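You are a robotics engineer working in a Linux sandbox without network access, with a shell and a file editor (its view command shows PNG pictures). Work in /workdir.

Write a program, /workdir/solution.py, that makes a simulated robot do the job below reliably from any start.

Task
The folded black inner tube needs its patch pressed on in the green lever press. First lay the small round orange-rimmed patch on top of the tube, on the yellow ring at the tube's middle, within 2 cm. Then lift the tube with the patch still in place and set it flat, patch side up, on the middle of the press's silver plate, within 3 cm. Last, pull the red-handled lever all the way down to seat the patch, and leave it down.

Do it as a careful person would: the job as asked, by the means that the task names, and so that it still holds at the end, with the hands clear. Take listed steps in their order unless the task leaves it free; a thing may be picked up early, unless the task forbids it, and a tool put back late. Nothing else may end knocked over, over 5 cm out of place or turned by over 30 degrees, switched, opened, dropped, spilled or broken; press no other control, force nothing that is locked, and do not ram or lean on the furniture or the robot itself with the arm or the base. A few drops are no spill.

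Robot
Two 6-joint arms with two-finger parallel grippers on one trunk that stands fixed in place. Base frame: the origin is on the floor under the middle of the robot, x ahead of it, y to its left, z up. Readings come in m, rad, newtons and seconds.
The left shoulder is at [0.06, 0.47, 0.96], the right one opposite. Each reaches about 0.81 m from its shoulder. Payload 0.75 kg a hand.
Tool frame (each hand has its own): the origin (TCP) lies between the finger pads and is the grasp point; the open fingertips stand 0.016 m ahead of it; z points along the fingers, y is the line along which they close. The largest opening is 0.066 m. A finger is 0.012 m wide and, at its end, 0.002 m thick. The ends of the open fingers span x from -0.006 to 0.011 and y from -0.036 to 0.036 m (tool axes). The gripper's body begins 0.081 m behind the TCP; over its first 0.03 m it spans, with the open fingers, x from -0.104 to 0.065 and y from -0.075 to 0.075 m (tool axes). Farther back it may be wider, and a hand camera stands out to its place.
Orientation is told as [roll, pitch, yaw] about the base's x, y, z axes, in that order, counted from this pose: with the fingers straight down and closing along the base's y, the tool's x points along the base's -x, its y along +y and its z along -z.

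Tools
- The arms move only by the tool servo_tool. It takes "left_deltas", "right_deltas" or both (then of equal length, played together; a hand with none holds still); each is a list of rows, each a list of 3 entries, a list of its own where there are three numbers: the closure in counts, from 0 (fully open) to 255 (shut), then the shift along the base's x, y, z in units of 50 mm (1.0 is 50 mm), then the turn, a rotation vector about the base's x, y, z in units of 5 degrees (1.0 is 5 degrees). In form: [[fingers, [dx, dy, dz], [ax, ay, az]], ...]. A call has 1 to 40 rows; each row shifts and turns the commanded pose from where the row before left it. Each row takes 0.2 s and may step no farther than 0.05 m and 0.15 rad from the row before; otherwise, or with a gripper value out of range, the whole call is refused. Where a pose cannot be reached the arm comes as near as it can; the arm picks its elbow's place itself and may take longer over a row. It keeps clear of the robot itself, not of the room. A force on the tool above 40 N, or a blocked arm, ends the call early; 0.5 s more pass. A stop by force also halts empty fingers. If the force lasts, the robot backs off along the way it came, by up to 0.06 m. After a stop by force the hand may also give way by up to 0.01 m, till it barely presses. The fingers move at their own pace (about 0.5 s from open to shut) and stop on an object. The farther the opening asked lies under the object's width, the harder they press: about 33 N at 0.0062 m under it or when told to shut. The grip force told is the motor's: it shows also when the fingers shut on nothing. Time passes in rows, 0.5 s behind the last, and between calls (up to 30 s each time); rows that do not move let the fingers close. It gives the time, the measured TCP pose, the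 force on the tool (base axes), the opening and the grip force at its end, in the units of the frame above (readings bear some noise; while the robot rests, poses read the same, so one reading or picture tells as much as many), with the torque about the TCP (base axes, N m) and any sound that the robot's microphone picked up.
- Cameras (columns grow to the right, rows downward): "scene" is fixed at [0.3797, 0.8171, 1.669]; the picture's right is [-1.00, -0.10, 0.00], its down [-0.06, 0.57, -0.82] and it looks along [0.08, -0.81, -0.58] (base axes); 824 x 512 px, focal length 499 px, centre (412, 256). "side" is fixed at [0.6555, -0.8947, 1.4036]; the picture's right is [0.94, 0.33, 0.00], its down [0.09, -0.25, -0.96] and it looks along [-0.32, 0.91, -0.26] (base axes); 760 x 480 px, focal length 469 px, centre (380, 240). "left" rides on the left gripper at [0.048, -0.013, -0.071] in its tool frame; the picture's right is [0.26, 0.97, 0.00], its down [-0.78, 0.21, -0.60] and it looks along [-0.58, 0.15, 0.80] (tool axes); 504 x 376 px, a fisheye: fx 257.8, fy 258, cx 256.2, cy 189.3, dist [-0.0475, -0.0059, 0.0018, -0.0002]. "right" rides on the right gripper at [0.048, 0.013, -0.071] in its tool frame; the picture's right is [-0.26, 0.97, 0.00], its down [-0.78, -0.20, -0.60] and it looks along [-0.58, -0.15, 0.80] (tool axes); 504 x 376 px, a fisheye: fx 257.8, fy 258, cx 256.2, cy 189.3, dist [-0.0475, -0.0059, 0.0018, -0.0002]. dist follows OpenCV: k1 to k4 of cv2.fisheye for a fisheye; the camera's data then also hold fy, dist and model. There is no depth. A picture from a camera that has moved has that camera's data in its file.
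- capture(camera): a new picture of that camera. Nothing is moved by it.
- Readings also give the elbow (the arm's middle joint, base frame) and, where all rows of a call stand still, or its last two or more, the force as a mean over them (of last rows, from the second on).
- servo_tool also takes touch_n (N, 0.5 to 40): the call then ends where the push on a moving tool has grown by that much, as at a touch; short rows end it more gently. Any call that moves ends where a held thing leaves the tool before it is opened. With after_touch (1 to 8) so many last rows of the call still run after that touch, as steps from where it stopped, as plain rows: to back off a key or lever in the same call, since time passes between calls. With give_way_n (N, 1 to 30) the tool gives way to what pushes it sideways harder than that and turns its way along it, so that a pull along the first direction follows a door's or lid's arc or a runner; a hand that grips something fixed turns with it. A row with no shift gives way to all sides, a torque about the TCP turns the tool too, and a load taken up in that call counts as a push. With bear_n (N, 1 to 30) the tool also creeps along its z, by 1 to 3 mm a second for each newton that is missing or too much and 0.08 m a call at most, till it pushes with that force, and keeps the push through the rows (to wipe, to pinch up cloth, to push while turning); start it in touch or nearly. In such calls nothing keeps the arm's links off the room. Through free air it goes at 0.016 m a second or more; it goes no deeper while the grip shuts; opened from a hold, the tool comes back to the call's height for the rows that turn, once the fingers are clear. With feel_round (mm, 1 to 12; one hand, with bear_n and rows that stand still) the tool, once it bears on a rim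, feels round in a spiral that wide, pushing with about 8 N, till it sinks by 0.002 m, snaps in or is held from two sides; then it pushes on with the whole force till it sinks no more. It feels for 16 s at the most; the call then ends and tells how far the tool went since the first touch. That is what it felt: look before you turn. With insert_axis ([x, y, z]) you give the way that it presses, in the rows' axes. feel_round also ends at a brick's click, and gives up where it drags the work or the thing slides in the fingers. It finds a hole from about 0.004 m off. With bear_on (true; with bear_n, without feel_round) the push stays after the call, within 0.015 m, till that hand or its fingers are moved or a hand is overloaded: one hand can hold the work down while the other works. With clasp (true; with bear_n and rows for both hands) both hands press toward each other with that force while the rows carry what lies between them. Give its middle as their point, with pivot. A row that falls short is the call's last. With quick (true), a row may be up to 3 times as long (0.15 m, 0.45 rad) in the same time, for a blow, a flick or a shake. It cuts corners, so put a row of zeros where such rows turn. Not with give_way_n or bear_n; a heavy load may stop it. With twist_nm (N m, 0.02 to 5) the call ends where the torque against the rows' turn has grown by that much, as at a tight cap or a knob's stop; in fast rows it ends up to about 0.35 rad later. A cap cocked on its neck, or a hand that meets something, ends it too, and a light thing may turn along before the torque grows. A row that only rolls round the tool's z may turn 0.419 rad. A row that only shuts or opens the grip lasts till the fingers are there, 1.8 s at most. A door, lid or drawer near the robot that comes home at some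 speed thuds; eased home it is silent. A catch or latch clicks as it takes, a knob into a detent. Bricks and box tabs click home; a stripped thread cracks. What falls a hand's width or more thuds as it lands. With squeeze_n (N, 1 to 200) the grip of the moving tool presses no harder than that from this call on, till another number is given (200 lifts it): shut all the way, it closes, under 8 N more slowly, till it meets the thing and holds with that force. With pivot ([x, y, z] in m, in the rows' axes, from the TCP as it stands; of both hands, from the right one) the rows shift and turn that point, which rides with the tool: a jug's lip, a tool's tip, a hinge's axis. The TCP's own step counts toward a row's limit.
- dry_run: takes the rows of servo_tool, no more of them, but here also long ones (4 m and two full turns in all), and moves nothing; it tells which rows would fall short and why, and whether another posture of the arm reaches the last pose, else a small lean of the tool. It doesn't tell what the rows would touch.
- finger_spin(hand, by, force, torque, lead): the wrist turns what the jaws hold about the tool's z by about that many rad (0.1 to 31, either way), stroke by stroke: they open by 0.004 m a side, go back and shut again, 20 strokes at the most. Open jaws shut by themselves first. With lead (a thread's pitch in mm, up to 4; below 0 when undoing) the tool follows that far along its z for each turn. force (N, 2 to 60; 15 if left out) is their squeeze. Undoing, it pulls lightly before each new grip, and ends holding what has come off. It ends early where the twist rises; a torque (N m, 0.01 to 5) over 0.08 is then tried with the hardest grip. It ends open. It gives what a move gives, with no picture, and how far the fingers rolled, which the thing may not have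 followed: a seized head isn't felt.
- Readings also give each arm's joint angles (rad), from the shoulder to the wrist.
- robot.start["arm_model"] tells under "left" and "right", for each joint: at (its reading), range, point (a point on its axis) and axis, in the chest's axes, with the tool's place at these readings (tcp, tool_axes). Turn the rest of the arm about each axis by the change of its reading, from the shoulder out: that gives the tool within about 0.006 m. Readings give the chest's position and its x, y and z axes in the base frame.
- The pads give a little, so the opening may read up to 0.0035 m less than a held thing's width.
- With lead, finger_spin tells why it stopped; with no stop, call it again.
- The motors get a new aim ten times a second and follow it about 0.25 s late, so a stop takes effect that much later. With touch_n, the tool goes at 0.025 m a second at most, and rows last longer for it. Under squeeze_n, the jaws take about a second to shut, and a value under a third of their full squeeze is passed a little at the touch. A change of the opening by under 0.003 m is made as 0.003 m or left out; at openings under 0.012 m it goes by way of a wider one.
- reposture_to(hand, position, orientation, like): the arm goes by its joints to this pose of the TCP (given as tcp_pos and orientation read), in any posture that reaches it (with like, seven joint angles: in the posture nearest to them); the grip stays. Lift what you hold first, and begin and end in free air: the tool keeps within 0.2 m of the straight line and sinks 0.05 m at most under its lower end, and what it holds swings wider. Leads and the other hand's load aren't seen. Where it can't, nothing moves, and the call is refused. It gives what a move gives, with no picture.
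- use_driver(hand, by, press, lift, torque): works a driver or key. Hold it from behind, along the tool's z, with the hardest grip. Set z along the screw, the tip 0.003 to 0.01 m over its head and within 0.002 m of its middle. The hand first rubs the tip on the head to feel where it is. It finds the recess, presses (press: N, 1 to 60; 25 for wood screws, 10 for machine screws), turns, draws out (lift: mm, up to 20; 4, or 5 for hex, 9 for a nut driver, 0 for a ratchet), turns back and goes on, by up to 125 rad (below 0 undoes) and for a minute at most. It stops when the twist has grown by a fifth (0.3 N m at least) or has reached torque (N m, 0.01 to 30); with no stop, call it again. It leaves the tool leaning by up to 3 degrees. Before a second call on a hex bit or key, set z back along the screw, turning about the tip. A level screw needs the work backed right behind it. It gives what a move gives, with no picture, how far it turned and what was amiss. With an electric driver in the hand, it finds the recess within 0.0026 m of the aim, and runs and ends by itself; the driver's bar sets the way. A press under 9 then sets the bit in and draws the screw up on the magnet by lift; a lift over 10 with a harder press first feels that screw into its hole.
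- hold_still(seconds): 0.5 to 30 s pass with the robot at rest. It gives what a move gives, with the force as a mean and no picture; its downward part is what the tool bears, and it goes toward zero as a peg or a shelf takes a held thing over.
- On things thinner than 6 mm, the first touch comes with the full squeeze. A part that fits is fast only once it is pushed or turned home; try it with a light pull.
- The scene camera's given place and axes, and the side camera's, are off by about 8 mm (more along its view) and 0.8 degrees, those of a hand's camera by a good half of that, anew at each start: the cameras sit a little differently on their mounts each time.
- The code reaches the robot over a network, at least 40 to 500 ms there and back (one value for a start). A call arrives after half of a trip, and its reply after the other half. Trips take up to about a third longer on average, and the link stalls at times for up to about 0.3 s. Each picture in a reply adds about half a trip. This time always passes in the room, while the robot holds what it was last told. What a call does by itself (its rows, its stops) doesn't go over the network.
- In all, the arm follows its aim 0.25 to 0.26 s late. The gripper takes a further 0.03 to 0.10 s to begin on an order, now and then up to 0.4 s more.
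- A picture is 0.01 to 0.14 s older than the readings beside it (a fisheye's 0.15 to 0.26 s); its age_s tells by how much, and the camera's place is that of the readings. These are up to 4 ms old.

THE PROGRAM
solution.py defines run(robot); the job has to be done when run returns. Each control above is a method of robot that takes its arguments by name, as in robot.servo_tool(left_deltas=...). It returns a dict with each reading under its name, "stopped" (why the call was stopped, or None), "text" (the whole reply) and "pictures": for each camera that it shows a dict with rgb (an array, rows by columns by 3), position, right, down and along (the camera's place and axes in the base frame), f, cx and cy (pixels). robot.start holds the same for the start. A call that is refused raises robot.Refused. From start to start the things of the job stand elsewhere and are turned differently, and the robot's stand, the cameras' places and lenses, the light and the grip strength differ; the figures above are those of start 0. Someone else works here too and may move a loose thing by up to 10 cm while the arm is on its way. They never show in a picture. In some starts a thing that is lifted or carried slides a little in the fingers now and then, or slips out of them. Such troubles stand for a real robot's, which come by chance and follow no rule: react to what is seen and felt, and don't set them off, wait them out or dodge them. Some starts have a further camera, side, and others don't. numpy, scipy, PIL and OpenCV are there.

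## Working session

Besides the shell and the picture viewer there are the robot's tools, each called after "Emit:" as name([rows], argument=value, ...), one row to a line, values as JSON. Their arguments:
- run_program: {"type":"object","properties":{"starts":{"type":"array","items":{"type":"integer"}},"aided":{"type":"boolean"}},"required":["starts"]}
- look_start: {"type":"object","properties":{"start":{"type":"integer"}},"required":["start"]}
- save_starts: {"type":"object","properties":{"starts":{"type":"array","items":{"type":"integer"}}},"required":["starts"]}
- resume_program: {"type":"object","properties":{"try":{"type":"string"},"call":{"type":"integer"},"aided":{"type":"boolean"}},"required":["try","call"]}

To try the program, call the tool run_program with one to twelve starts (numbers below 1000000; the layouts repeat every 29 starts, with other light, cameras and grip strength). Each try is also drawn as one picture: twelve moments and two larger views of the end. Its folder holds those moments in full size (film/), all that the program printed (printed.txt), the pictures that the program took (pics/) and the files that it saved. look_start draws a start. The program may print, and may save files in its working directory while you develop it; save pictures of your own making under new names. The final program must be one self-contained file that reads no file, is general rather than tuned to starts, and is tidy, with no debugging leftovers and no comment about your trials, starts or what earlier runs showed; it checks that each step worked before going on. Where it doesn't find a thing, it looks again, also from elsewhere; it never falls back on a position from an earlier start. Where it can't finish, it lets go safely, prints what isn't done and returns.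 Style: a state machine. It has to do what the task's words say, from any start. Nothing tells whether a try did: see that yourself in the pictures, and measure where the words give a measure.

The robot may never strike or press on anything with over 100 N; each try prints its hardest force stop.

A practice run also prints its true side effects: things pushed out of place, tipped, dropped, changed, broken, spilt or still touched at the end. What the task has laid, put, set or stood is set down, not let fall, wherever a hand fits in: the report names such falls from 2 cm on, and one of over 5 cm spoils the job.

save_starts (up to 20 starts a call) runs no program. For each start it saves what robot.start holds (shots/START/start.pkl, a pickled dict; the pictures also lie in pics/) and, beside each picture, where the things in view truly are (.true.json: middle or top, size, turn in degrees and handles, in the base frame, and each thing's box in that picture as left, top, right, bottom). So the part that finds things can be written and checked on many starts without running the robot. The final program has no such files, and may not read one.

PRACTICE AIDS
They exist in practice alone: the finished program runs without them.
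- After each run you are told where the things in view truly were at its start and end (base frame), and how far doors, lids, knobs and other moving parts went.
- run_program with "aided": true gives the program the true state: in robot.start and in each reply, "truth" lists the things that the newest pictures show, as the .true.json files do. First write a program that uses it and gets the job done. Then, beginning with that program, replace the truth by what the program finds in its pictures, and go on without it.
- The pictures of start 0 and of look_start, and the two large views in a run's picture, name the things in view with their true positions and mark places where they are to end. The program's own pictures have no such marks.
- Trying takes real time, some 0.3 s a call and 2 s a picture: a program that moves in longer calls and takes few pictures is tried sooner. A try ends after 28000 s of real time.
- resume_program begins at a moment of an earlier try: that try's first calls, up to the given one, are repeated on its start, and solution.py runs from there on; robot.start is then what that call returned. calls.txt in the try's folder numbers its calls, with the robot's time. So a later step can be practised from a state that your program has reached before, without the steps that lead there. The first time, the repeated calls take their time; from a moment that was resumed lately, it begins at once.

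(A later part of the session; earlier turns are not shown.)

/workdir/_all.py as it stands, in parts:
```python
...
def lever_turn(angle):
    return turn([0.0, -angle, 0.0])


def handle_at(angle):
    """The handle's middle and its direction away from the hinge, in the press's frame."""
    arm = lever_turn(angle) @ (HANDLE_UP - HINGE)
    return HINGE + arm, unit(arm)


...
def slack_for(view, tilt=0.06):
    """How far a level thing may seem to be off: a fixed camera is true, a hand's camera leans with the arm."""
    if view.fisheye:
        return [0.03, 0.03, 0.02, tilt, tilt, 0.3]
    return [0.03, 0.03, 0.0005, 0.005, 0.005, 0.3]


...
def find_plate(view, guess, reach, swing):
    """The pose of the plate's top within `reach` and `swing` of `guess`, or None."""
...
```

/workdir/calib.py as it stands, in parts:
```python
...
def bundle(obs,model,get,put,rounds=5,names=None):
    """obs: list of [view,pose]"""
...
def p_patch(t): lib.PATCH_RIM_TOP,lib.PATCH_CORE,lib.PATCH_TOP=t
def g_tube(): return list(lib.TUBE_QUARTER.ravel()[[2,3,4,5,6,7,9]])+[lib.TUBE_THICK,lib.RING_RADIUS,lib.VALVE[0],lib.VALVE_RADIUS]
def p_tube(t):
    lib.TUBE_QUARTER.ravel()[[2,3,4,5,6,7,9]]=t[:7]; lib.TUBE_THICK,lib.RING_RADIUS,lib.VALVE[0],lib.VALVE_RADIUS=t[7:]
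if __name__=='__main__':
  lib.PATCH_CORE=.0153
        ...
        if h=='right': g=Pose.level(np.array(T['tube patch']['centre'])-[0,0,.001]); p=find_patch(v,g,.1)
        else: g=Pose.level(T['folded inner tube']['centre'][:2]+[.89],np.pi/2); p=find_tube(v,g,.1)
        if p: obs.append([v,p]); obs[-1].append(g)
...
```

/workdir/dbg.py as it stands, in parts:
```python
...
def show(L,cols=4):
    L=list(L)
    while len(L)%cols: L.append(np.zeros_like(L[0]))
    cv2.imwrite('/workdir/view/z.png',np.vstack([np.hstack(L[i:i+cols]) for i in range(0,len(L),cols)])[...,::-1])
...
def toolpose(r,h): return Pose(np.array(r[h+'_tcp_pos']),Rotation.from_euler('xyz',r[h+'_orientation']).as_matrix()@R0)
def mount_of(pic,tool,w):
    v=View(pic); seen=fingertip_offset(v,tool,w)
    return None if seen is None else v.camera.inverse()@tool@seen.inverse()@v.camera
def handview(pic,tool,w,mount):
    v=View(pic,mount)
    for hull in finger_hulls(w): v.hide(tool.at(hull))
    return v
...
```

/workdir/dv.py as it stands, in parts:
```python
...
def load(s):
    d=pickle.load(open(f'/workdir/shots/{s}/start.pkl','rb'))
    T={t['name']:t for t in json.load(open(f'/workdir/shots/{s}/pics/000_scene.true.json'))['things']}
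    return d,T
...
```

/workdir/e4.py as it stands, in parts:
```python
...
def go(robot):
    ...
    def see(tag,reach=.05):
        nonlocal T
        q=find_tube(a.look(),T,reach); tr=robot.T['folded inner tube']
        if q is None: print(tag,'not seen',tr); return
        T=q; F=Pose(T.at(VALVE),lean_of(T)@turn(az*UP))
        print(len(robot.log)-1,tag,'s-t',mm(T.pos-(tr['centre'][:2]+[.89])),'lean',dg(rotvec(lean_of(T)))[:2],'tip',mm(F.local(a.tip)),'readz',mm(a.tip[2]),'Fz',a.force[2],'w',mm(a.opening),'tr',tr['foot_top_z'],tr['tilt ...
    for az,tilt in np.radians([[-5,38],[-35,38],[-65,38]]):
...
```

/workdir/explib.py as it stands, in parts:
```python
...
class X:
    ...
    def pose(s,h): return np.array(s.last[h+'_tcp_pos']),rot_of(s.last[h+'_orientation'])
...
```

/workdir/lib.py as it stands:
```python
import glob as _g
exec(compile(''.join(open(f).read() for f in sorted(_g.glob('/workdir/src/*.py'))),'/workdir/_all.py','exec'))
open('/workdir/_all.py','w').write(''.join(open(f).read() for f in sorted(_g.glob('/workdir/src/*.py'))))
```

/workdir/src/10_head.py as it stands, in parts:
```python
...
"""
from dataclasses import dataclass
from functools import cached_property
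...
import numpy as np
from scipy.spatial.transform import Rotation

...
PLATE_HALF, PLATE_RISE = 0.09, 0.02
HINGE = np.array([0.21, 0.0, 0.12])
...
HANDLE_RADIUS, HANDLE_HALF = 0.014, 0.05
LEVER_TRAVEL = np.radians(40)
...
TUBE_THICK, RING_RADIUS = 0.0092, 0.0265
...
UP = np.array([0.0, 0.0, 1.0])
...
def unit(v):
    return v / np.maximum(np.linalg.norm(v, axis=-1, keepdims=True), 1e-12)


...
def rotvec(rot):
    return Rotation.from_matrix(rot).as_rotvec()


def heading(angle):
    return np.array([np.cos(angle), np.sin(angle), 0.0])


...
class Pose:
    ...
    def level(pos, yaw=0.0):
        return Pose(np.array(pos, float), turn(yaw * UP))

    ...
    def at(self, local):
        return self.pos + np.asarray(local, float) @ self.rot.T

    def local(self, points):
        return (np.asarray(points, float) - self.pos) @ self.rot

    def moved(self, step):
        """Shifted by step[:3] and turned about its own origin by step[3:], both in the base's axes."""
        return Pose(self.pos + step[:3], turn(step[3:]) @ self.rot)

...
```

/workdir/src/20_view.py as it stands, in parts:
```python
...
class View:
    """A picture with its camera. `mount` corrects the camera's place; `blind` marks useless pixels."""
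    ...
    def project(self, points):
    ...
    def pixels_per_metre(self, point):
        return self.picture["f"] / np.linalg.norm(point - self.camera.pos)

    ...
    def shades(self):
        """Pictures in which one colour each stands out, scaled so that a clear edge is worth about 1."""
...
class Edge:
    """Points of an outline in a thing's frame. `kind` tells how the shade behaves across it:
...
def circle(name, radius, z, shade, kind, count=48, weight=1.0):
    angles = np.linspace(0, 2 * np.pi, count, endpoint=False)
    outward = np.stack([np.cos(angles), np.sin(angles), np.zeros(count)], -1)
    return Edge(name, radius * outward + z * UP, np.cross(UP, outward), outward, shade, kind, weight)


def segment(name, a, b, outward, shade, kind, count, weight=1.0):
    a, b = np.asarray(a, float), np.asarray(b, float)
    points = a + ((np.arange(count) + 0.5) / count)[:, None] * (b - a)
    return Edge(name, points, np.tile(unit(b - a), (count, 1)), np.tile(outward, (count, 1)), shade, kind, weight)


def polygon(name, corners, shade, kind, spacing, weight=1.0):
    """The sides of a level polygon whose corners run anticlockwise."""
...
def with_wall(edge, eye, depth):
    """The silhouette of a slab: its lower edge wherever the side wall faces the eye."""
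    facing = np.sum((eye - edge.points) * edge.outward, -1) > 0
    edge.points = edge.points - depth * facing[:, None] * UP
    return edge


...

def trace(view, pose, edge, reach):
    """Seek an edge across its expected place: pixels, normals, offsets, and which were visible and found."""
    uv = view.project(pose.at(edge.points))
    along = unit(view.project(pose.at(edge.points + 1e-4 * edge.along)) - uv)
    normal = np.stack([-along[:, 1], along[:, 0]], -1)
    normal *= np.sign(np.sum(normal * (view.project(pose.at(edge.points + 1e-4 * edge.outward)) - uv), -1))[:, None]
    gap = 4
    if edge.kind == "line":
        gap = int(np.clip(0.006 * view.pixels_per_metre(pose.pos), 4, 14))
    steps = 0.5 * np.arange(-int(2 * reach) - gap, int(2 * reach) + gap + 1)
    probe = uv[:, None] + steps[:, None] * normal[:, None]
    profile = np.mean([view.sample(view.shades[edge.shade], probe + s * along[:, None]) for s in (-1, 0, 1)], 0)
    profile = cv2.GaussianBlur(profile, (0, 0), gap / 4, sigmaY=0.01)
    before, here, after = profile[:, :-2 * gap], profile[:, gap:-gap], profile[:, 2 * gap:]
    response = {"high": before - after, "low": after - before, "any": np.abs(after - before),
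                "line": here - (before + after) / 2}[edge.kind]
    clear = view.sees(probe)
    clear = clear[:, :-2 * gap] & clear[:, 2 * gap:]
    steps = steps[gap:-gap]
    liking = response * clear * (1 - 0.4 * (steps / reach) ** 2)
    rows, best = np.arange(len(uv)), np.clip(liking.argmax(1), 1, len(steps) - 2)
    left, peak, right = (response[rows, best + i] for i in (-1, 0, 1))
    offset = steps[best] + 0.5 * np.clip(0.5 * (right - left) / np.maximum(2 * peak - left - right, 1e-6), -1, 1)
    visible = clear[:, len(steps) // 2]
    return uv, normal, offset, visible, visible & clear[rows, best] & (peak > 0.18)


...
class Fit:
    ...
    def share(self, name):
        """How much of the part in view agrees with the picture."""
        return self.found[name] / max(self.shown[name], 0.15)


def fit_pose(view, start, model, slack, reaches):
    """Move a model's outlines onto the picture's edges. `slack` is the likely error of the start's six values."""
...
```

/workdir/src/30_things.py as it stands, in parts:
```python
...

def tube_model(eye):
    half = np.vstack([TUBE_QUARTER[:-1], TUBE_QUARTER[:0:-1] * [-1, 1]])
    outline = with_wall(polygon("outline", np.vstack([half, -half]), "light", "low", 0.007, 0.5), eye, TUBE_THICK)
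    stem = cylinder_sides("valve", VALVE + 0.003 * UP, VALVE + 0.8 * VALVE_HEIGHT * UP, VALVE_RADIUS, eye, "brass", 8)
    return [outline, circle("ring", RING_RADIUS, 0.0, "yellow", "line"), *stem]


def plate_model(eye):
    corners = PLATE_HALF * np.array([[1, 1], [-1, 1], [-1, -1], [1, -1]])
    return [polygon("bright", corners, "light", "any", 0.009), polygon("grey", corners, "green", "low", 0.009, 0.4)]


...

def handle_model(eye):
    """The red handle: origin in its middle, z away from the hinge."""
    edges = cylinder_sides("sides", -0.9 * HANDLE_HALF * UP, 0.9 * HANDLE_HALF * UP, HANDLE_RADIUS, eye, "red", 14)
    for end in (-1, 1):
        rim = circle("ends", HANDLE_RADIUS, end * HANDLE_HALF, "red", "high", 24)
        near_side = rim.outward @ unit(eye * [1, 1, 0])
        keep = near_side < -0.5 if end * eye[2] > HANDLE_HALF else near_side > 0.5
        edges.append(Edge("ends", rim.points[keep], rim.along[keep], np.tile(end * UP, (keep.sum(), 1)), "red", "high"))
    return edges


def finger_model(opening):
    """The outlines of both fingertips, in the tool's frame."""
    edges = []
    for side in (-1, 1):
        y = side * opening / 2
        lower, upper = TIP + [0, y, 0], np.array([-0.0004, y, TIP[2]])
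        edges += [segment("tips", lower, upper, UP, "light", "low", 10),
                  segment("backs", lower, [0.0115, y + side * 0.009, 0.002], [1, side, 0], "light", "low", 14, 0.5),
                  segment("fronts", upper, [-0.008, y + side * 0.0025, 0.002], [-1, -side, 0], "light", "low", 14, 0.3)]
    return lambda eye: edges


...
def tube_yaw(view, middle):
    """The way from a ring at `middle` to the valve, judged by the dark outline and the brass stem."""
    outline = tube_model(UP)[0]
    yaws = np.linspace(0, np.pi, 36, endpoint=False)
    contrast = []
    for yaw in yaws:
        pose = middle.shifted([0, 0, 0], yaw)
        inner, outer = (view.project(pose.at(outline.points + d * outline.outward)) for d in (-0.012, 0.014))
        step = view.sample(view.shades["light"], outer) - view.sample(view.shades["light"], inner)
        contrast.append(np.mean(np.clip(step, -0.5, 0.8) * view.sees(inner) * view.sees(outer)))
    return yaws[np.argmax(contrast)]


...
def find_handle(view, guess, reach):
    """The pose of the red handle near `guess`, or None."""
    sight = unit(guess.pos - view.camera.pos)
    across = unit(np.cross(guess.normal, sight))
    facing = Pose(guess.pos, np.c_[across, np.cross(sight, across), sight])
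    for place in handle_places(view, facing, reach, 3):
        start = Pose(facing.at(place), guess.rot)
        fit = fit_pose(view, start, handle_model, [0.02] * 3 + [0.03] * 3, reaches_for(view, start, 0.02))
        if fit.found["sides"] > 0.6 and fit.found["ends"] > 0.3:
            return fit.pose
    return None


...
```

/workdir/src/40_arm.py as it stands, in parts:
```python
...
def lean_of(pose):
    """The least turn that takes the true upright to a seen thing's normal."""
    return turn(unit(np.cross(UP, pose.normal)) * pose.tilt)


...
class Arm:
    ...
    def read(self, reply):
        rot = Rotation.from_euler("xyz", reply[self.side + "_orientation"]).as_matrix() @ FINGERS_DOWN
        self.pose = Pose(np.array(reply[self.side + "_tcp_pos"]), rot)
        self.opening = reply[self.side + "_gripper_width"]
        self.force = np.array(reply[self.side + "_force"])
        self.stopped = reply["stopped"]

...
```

View /workdir/view/z.png

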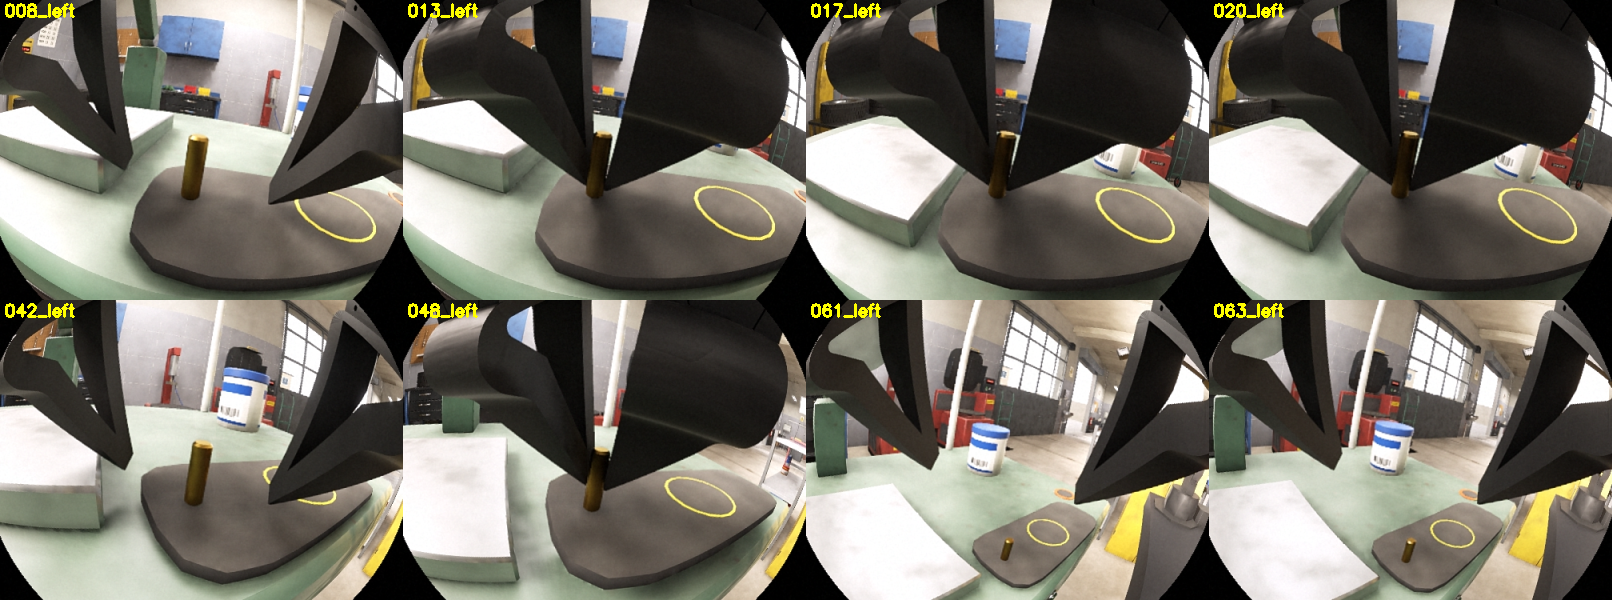

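```bash
cd /workdir; cat > d3.py <<'E'
from dbg import *
import sys
L=pickle.load(open(sys.argv[1]+'/log.pkl','rb')); h=sys.argv[2]; lo,hi=int(sys.argv[3]),int(sys.argv[4])
c=toolpose(L[0][2],h)
for i,(n,k,r) in enumerate(L):
    if n=='capture' or i==0: continue
    d=np.zeros(3)
    for row in k.get(h+'_deltas',[]):
        d+=np.array(row[1])*.05; c=c.moved(np.r_[np.array(row[1])*.05,np.radians(np.array(row[2])*5)])
    m=toolpose(r,h)
    if r['stopped'] and 'measured one' in r['stopped']: c=m
    if lo<=i<=hi: print(i,n[:5],r['t'],'d',np.round(d*1e3,1),'err',np.round((m.pos-c.pos)*1e3,1),np.round(np.degrees(rotvec(m.rot@c.rot.T)),1),'z',m.pos[2],'F',r[h+'_force'],(r['stopped'] or '')[:60])
E
python3 d3.py runs/006_start14 left 1 24; python3 d3.py runs/005_start17 right 1 37
```

```text
1 servo 4.5 d [ -38.  -392.1 -139.3] err [-1.4  5.9 -2.8] [ 1.2 -0.   0.3] z 1.0158 F [-2.1, 15.7, -3.6] 
2 servo 6.3 d [ 61.2 -11.1 -47.2] err [-4.7  4.2 -4.3] [1.3 0.1 0.3] z 0.9671 F [-5.7, 14.5, -0.6] 
4 servo 8.7 d [ 36.8   9.9 -35.9] err [-1.6 -0.5 -0.8] [-0.1 -0.4  0.3] z 0.9347 F [0.0, -1.8, 5.8] 
6 servo 10.7 d [  1.2   3.2 -25.6] err [-2.5 -1.1 -0.4] [-0.  -0.5 -0.2] z 0.9095 F [0.2, -3.6, 6.0] 
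8 servo 12.6 d [ 1.1  0.5 -0.4] err [-3.8 -1.3 -0.8] [ 0.5 -0.5 -0.7] z 0.9087 F [-6.9, 10.4, 1.0] 
10 servo 14.6 d [0. 0. 0.] err [-2.4 -0.4 -1.9] [ 0.6 -0.4 -0.3] z 0.9076 F [-4.6, 9.0, 0.5] 
12 servo 17.2 d [ 0.  0. 35.] err [ -4.    3.8 -24.4] [ 3.4  0.9 -0.3] z 0.9201 F [0.5, 0.0, -11.5] 
13 servo 18.8 d [ 1.6 -4.2 22.5] err [ -2.8   3.  -25.3] [ 3.5  1.1 -0.2] z 0.9417 F [0.2, -1.9, -8.7] 
15 hold_ 30.1 d [0. 0. 0.] err [ -2.3   1.  -20.7] [ 2.9  0.7 -0.1] z 0.9463 F [3.4, -9.0, -4.7] 
17 servo 32.8 d [ -1.7   2.8 -38.7] err [-1.5  0.8  0.1] [ 0.6 -0.3 -0.1] z 0.9284 F [2.2, -4.5, 4.3] 
19 servo 35.7 d [0. 0. 0.] err [-1.6  2.6 -0.4] [ 1.2 -0.3 -0.1] z 0.9279 F [-1.9, 6.3, -1.4] 
21 servo 38.2 d [-62.2   3.9  38.4] err [  0.5   0.2 -11.8] [2. 0. 0.] z 0.9549 F [5.3, -11.9, -4.7] 
22 servo 40.2 d [-15.1  49.   61.4] err [-4.2 -1.7 -6.9] [ 1.1  0.1 -0. ] z 1.0212 F [4.5, -13.3, 0.3] 
23 servo 42.0 d [ 53.2 -31.7 -54.9] err [-4.   4.7 -4.7] [0.8 0.2 0.2] z 0.9686 F [-7.7, 11.5, -0.5] 
1 servo 4.7 d [ 268.5  329.9 -139.5] err [-3.2 -1.9 -5.9] [-0.4  0.7  0.1] z 1.0128 F [-18.0, -10.9, -3.5] 
2 servo 6.0 d [ 20.   12.7 -44.1] err [-3.3 -2.3 -6.1] [-0.7  0.7  0.2] z 0.9685 F [-17.6, -12.7, -2.2] 
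4 servo 7.5 d [ 24.4  14.4 -42. ] err [-5.1 -0.2 -6.1] [-0.4  0.3  0.1] z 0.9265 F [-23.4, -14.2, -2.3] 
6 servo 8.7 d [  2.2  -1.3 -17.4] err [-3.9  0.7 -2.8] [0.1 0.3 0.1] z 0.9124 F [-3.1, -1.2, 4.1] 
7 servo 9.7 d [-1.2 -0.9 -3.3] err [-2.   0.4 -0.7] [0.1 0.  0.1] z 0.9112 F [0.1, -0.7, 3.4] 
8 servo 10.6 d [-1.8  0.3 -2.1] err [-2.  -1.  -4.7] [-0.1  0.2  0.1] z 0.9051 F [7.2, 2.9, 4.7] 
9 servo 11.6 d [-0.   1.5  4. ] err [-2.7 -2.5 -9.4] [-0.5  0.6  0.1] z 0.9044 F [-11.9, -8.5, -1.9] 
11 servo 12.7 d [0. 0. 0.] err [-3.5 -2.2 -9.7] [-0.4  0.8  0.1] z 0.9041 F [-1.2, -1.5, 1.5] 
12 servo 13.7 d [ 2.6  0.7 -2.3] err [-4.5 -2.2 -6.5] [-0.6  0.9  0.1] z 0.9049 F [-16.1, -11.7, 0.9] 
13 servo 14.7 d [ 1.   0.  -3.1] err [-3.1  0.2 -2. ] [-0.   0.2  0. ] z 0.9063 F [4.8, 3.5, 6.0] 
14 servo 15.6 d [-1.4 -2.4 -4.5] err [-2.8  1.9 -1.2] [ 0.2 -0.   0.1] z 0.9025 F [-4.4, -1.2, 2.6] 
15 servo 16.6 d [-0.3 -1.7 -0.7] err [-3.7  1.2 -4.5] [0.  0.1 0.2] z 0.8985 F [4.5, 2.6, 4.0] 
17 servo 17.7 d [ 0.5  0.3 -3. ] err [-4.4  0.8 -3.3] [-0.3  0.2  0.3] z 0.8967 F [-8.7, -4.3, 2.6] 
19 servo 18.9 d [ 1.1  0.7 -3. ] err [-3.8  1.2 -0.5] [-0.3 -0.1  0.2] z 0.8965 F [3.6, 3.9, 7.2] 
21 servo 20.0 d [-0.5 -0.2 -3. ] err [-3.   1.3  2.5] [ 0.2 -0.4  0.1] z 0.8965 F [-7.7, -3.5, 9.1] 
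23 servo 21.1 d [-0.6  0.1 -3. ] err [-2.5  1.1  5.6] [ 0.7 -0.5  0. ] z 0.8966 F [-15.6, -8.5, 5.3] 
25 servo 23.2 d [0. 0. 0.] err [-1.1 -0.7  5.4] [ 0.5 -0.7  0.1] z 0.8964 F [-1.0, -0.7, 8.8] 
27 servo 25.0 d [ 0.  0. 15.] err [-3.9 -2.2 -8.3] [-0.2  0.5  0.1] z 0.8977 F [-19.5, -13.4, -2.7] 
29 servo 26.7 d [ 0.  0. 15.] err [ -3.8  -2.  -13.8] [-0.5  0.9  0.1] z 0.9072 F [-17.6, -11.6, -3.7] 
31 hold_ 32.4 d [0. 0. 0.] err [ -3.2  -1.6 -12.6] [-0.4  0.7  0.2] z 0.9084 F [-9.8, -6.4, -1.8] 
33 servo 34.5 d [  0.   0. -20.] err [-2.5 -0.8 -1.6] [0.  0.1 0.1] z 0.8994 F [4.4, 1.7, 6.2] 
35 servo 36.1 d [0. 0. 0.] err [-3.4 -1.8 -2.9] [-0.2  0.3  0.1] z 0.8981 F [-4.5, -2.9, -0.9] 
37 servo 38.0 d [ 0.  0. 50.] err [ -3.4  -1.8 -19.6] [-1.   1.4  0.1] z 0.9314 F [-12.8, -8.1, -6.1] 
```

```bash
cd /workdir; cat >> dbg.py <<'E'
def shots(run,h):
    """yield (index, view, tool, opening, truth) for hand pictures of a recorded run"""
    import glob
    L=pickle.load(open(glob.glob(f'/workdir/runs/{run}*')[0]+'/log.pkl','rb')); last=L[0][2]; items=[]; mounts=[]
    for i,(n,k,r) in enumerate(L):
        if h+'_tcp_pos' in r: last=r
        if h in r.get('pictures',{}): items.append((i,r,toolpose(last,h),last[h+'_gripper_width']))
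    mount=None
    for i,r,tool,w in items:
        if w>.045: mount=mount_of(r['pictures'][h],tool,w)
        if mount: break
    for i,r,tool,w in items[1:]:
        yield i,handview(r['pictures'][h],tool,w,mount),tool,w,{t['name']:t for t in r.get('truth',[])}
def rect(v,p,res=.0003,hx=.12,hy=.06):
    X,Y=np.meshgrid(np.arange(-hx,hx,res),np.arange(hy,-hy,-res)); uv=v.project(p.at(np.stack([X,Y,0*X],-1))).astype(np.float32)
    o=cv2.remap(np.asarray(v.picture['rgb']),uv[...,0],uv[...,1],cv2.INTER_CUBIC); return (255*(o/255.)**.7).astype(np.uint8)
E
cat > d4.py <<'E'
from calib import *
obs=[];G=[]
for i,v,tool,w,T in shots('006','left'):
    t=T['folded inner tube']; g=Pose.level(t['centre'][:2]+[t['foot_top_z'][0]+.012],np.radians(t['yaw']))
    g=g.moved(np.array([.007,.01,-.005,.02,.02,0]))
    f=fit_pose(v,g,tube_model,slack_for(v),(24,20,12,8,5,3,3)); 
    if f.share('ring')>.8: obs.append([v,f.pose]); G.append(i)
print(G)
bundle(obs,tube_model,g_tube,p_tube)
O=[]
for k in (0,3,len(obs)//2+1,len(obs)-3):
    v,p=obs[k]; o=rect(v,p); q=lib.TUBE_QUARTER
    for sx in(-1,1):
        for sy in(-1,1):
            for a,b in q*[sx,sy]: cv2.circle(o,(int((a+.12)/.0003),int((.06-b)/.0003)),2,(255,0,0),-1)
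    cv2.putText(o,str(G[k]),(3,14),0,.5,(0,255,255),1); O.append(o)
show(O,2)
E
python3 d4.py
```

```text
[3, 5, 7, 9, 11, 14, 16, 18, 20, 24, 26, 30, 39, 41, 43, 45, 49, 51, 54, 56, 61, 63, 67]
params [97.71 26.75 86.33 38.26 69.72 41.75 42.    9.13 26.83 80.22  3.67] mad 0.232
```

View /workdir/view/z.png

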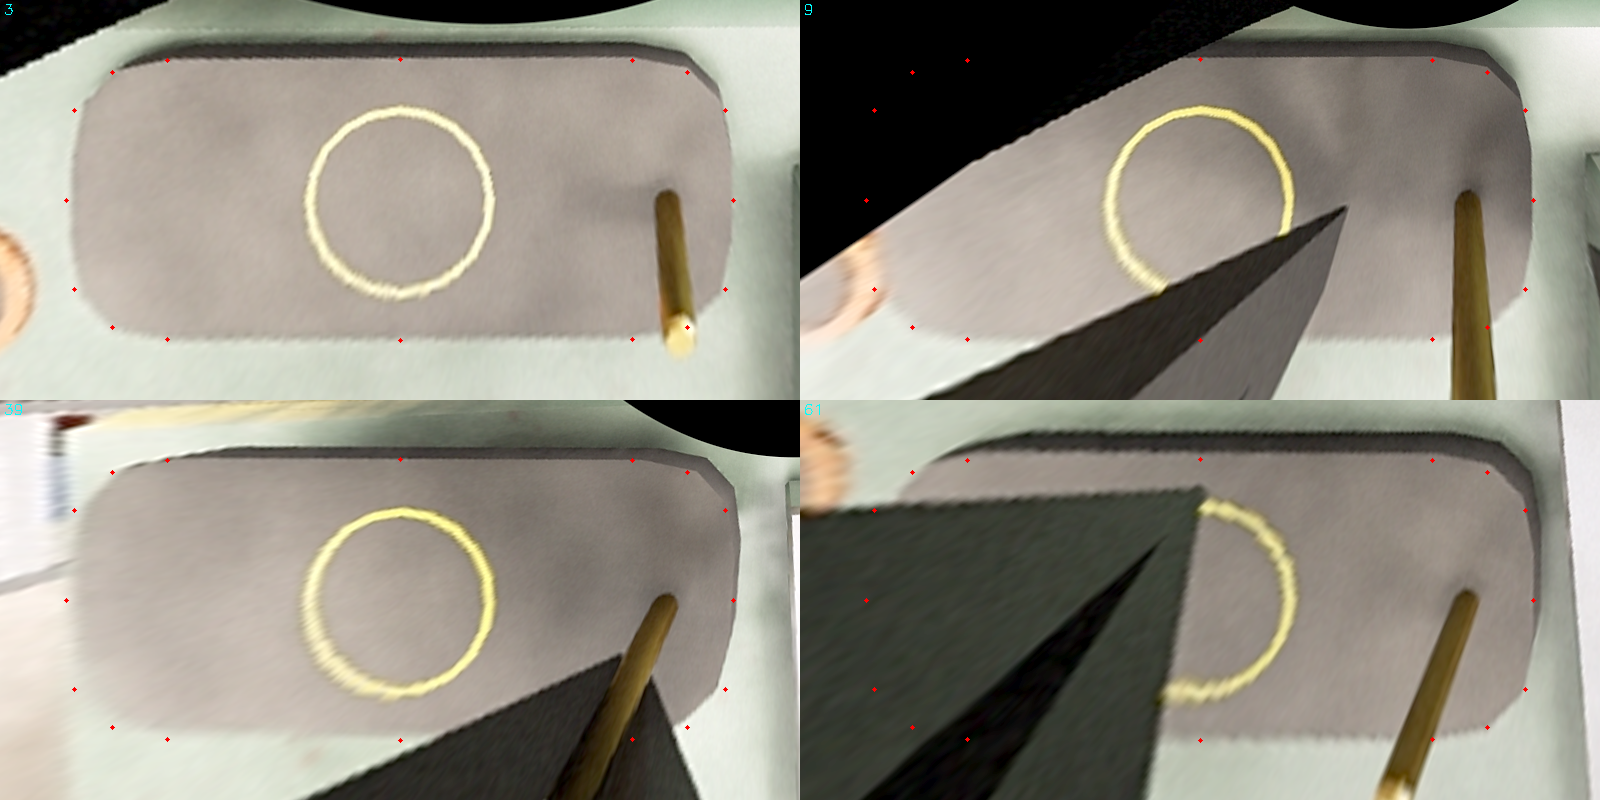

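```bash
cd /workdir; python3 - <<'E'
s=open('src/10_head.py').read()
i=s.index('TUBE_QUARTER'); j=s.index('TIP = ')
s=s[:i]+'''TUBE_HALF, TUBE_CORNER, TUBE_THICK = np.array([0.1, 0.0425]), 0.03, 0.0095
RING_RADIUS = 0.027
VALVE = np.array([0.08, 0.0, 0.0])                   # in the tube's frame: origin on the ring's middle
VALVE_RADIUS, VALVE_HEIGHT = 0.0037, 0.025

'''+s[j:]
open('src/10_head.py','w').write(s)
s=open('src/30_things.py').read()
i=s.index('def tube_model'); j=s.index('def plate_model')
s=s[:i]+'''def tube_corners():
    quarters = [(TUBE_HALF - TUBE_CORNER) * signs + TUBE_CORNER * heading(np.radians(90 * i + angle))[:2]
                for i, signs in enumerate([(1, 1), (-1, 1), (-1, -1), (1, -1)]) for angle in (0, 30, 60, 90)]
    return np.array(quarters)


TUBE_OUTLINE = polygon("outline", tube_corners(), "light", "low", 0.007, 0.4)


def tube_model(eye):
    return [with_wall(TUBE_OUTLINE, eye, TUBE_THICK), circle("ring", RING_RADIUS, 0.0, "yellow", "line"),
            *cylinder("valve", VALVE, VALVE_HEIGHT, VALVE_RADIUS, eye, "brass", 8)]


'''+s[j:]
i=s.index('def handle_model'); j=s.index('def finger_model')
s=s[:i]+'''def handle_model(eye):
    """The red handle: origin in its middle, z away from the hinge."""
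    return cylinder("handle", -HANDLE_HALF * UP, 2 * HANDLE_HALF, HANDLE_RADIUS, eye, "red", 14)


'''+s[j:]
s=s.replace('if fit.found["sides"] > 0.6 and fit.found["ends"] > 0.3:','if fit.found["handle"] > 0.55:')
s=s.replace("outline = tube_model(UP)[0]","outline = TUBE_OUTLINE")
open('src/30_things.py','w').write(s)
s=open('src/20_view.py').read()
i=s.index('    edge.points = edge.points - depth'); j=s.index('def trace')
s=s[:i]+'''    return replace(edge, points=edge.points - depth * facing[:, None] * UP)


def cylinder(name, foot, height, radius, eye, shade, count):
    """The silhouette of a cylinder that stands on `foot` along z."""
    toward = unit((eye - foot) * [1, 1, 0])
    side = np.cross(UP, toward)
    edges = [segment(name, foot + s * radius * side + 0.1 * height * UP, foot + s * radius * side + 0.9 * height * UP,
                     s * side, shade, "high", count) for s in (-1, 1)]
    angles = np.linspace(-0.6, 0.6, count // 2)[:, None]
    for z, way in ((0.0, -UP), (height, UP)):
        face_shows = (eye - foot - z * UP) @ way > 0
        radial = (np.cos(angles) * toward + np.sin(angles) * side) * (-1 if face_shows else 1)
        edges.append(Edge(name, foot + z * UP + radius * radial, np.cross(UP, radial), np.tile(way, (len(radial), 1)),
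                          shade, "high"))
    return edges


'''+s[j:]
open('src/20_view.py','w').write(s)
s=open('src/10_head.py').read().replace("import dataclass","import dataclass, replace"); open('src/10_head.py','w').write(s)
s=open('calib.py').read()
i=s.index('def g_tube'); j=s.index("if __name__")
s=s[:i]+'''def g_tube(): return [lib.TUBE_THICK,lib.RING_RADIUS,lib.VALVE[0],lib.VALVE_RADIUS,lib.VALVE_HEIGHT]
def p_tube(t): lib.TUBE_THICK,lib.RING_RADIUS,lib.VALVE[0],lib.VALVE_RADIUS,lib.VALVE_HEIGHT=t
'''
open('calib.py','w').write(s)
E
cat > d4.py <<'E'
from calib import *
obs=[];G=[]
for i,v,tool,w,T in shots('006','left'):
    t=T['folded inner tube']; g=Pose.level(t['centre'][:2]+[t['foot_top_z'][0]+.012],np.radians(t['yaw']))
    g=g.moved(np.array([.007,.01,-.005,.02,.02,0]))
    f=fit_pose(v,g,tube_model,slack_for(v),(24,20,12,8,5,3,3)); 
    if f.share('ring')>.8 and i<46: obs.append([v,f.pose]); G.append((i,tool,w))
for e in (.5,1,1.5,2.2):
    for v,p in obs:
        t=cv2.GaussianBlur((v.rgb.mean(-1)/255+.02)**e,(0,0),.6); v.shades['light']=(t/((.6)**e-(.3)**e)*1.3).astype(np.float32)
    print(e,end=' '); bundle(obs,tube_model,g_tube,p_tube,rounds=4)
    print('   ',[(i,np.round(np.degrees(rotvec(lean_of(p)))[:2],1).tolist(),np.round(tool.local(p.at(VALVE))[1]*1e3,1)) for (i,tool,w),(v,p) in zip(G,obs) if i in(5,7,9,11,14,26,30,39)])
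E
python3 d4.py | sed 's/np.float64//g'
```

```text
0.5 params [10.17 27.04 80.29  3.74 26.07] mad 0.285
    [(5, [0.7, 1.6], (3.9)), (7, [0.6, 1.5], (1.0)), (9, [0.5, 1.5], (0.5)), (11, [1.9, -0.9], (1.7)), (14, [3.3, -1.1], (1.6)), (26, [1.2, 2.4], (0.9)), (30, [0.9, 2.6], (0.8)), (39, [3.4, 1.7], (0.6))]
1 params [10.34 27.06 80.29  3.74 26.07] mad 0.284
    [(5, [0.7, 1.6], (3.9)), (7, [0.6, 1.4], (0.9)), (9, [0.5, 1.5], (0.5)), (11, [1.9, -0.9], (1.7)), (14, [3.3, -1.1], (1.5)), (26, [1.2, 2.4], (0.9)), (30, [0.9, 2.6], (0.8)), (39, [3.4, 1.7], (0.6))]
1.5 params [10.74 27.09 80.31  3.73 26.11] mad 0.283
    [(5, [0.7, 1.6], (3.9)), (7, [0.6, 1.4], (0.9)), (9, [0.6, 1.5], (0.4)), (11, [1.8, -0.9], (1.6)), (14, [3.3, -1.1], (1.4)), (26, [1.2, 2.3], (0.9)), (30, [0.9, 2.5], (0.9)), (39, [3.4, 1.7], (0.6))]
2.2 params [13.02 27.11 80.53  3.75 26.17] mad 0.301
    [(5, [0.8, 1.5], (4.0)), (7, [0.9, 1.3], (0.8)), (9, [0.8, 1.3], (0.3)), (11, [1.8, -0.9], (1.8)), (14, [3.1, -1.1], (1.6)), (26, [1.2, 2.0], (1.1)), (30, [1.2, 1.2], (1.5)), (39, [3.2, 1.7], (0.9))]
```

```bash
cd /workdir; python3 - <<'E'
s=open('src/10_head.py').read()
s=s.replace("0.03, 0.0095","0.03, 0.010").replace("VALVE_RADIUS, VALVE_HEIGHT = 0.0037, 0.025","VALVE_RADIUS, VALVE_HEIGHT = 0.0037, 0.026\n\nTUB_RADIUS, TUB_HEIGHT = 0.04, 0.09")
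open('src/10_head.py','w').write(s)
E
cat > src/45_clear.py <<'E'
# ---------------------------------------------------------------- clearance: everything as balls (x, y, z, radius)

def balls_along(a, b, radius):
    a, b = np.asarray(a, float), np.asarray(b, float)
    count = int(np.ceil(np.linalg.norm(b - a) / radius)) + 1
    return np.c_[np.linspace(a, b, count), np.full(count, radius)]


def balls_round(middle, radius, thickness, count):
    ring = [middle + (radius - thickness) * heading(angle) for angle in np.linspace(0, 2 * np.pi, count, endpoint=False)]
    return np.c_[ring, np.full(count, thickness)]


def placed(pose, balls):
    return np.c_[pose.at(balls[:, :3]), balls[:, 3]]


def gap(some, others):
    """The least distance between two sets of balls."""
    if len(some) == 0 or len(others) == 0:
        return 1.0
    return float(np.min(cdist(some[:, :3], others[:, :3]) - some[:, 3:] - others[:, 3]))


def press_balls(press, angle=0.0, handle=True):
    """The press with its lever `angle` down from the top, and the lamp pole on the bench."""
    lowered = np.vstack([balls_along([0, 0, 0], [-0.2, 0, 0], 0.02), balls_along([-0.21, 0, 0], [-0.21, 0, -0.09], 0.013),
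                         balls_round(np.array([-0.21, 0, -0.1]), 0.056, 0.011, 20),
                         balls_round(np.array([-0.21, 0, -0.1]), 0.035, 0.012, 8)])
    parts = [placed(Pose(HINGE, lever_turn(angle - LEVER_TRAVEL)), lowered)]
    middle, direction = handle_at(angle)
    if handle:
        parts.append(balls_along(HINGE, middle + (HANDLE_HALF - 0.01) * direction, 0.017))
    parts += [balls_along([0.21, y, 0.0], [0.21, y, 0.08], 0.04) for y in (-0.015, 0.015)]
    parts.append(balls_along([0.24, -0.32, 0.0], [0.24, -0.32, 0.5], 0.02))
    return placed(press, np.vstack(parts))


def tub_balls(tub):
    return placed(tub, np.vstack([balls_round(z * UP, TUB_RADIUS + 0.002, 0.016, 10) for z in (0.012, 0.033, 0.055, 0.077)]))


def tube_balls(tube):
    rim = TUBE_OUTLINE.points - 0.006 * TUBE_OUTLINE.outward - 0.006 * UP
    return placed(tube, np.c_[rim, np.full(len(rim), 0.006)])


def valve_balls(tube):
    return placed(tube, balls_along(VALVE, VALVE + 0.022 * UP, 0.005))


def plate_balls(press):
    corners = (PLATE_HALF - 0.01) * np.array([[1, 1, 0], [-1, 1, 0], [-1, -1, 0], [1, -1, 0]]) - 0.01 * UP
    return placed(press, np.vstack([balls_along(a, b, 0.01) for a, b in zip(corners, np.roll(corners, -1, 0))]))


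def finger_balls(opening):
    """Both fingers, in the tool's frame."""
    one = np.array([[0.006, 0.002, 0.012, 0.004], [0.004, 0.004, 0.004, 0.007], [0.001, 0.008, -0.008, 0.011],
                    [-0.001, 0.013, -0.022, 0.015], [-0.003, 0.02, -0.04, 0.021], [-0.003, 0.015, -0.062, 0.021]])
    one[:, 1] += opening / 2
    return np.vstack([one, one * [1, -1, 1, 1]])


HAND_BALLS = np.vstack([
    balls_along([0.005, -0.06, -0.092], [0.005, 0.06, -0.092], 0.024),         # the fingers' rail
    balls_along([0.0, 0.0, -0.11], [0.0, 0.0, -0.2], 0.038),                   # motors and wrist
    [[-0.085, 0.0, -0.113, 0.032], [-0.05, 0.0, -0.112, 0.026]],               # the housing on top
    balls_along([0.048, -0.013, -0.08], [0.048, 0.013, -0.08], 0.017)])        # the camera beneath


E
sed -i 's/^from scipy.spatial.transform import Rotation/from scipy.spatial.distance import cdist\nfrom scipy.spatial.transform import Rotation/' src/10_head.py
cat > d5.py <<'E'
from dbg import *
from dv import load
print([T['patch cement tub'] for i,v,t,w,T in shots('005_start17','right') if 'patch cement tub' in T][:1])
def draw(v,B,c,half,size=520):
    k=size/(2*half); M=np.array([[k,0,-(c[0]-half)*k],[0,k,-(c[1]-half)*k]])
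    im=cv2.warpAffine((255*(v.rgb/255)**.7).astype(np.uint8),M,(size,size),flags=cv2.INTER_CUBIC)
    for b in B:
        q=(v.project(b[:3])-c+half)*k; cv2.circle(im,(int(q[0]),int(q[1])),int(b[3]*v.picture['f']/v.camera.local(b[:3])[2]*k),(255,0,255),1,cv2.LINE_AA)
    return im
O=[]
for s,cam in((0,'side'),(3,'scene'),(2,'scene')):
    d,T=load(s); v=View(d['pictures'][cam]); pl=find_plate(v,Pose.level(T['vulcaniser plate']['top']),.04,0)
    O.append(draw(v,press_balls(pl),v.project(pl.at([.1,-.05,.15])),125))
for s,cam,h in((0,'side','right'),(0,'scene','left'),(23,'scene','left')):
    d,T=load(s); v=View(d['pictures'][cam]); t=toolpose(d,h)
    O.append(draw(v,placed(t,np.vstack([HAND_BALLS,finger_balls(.066)])),v.project(t.at([0,0,-.09])),.17*v.pixels_per_metre(t.pos)))
show(O,3)
E
python3 d5.py
```

```text
[{'name': 'patch cement tub', 'centre': [0.694, -0.13, 0.925], 'size': [0.072, 0.072, 0.09], 'yaw': 90.0, 'tilt': 0, 'foot_top_z': [0.88, 0.97]}]
```

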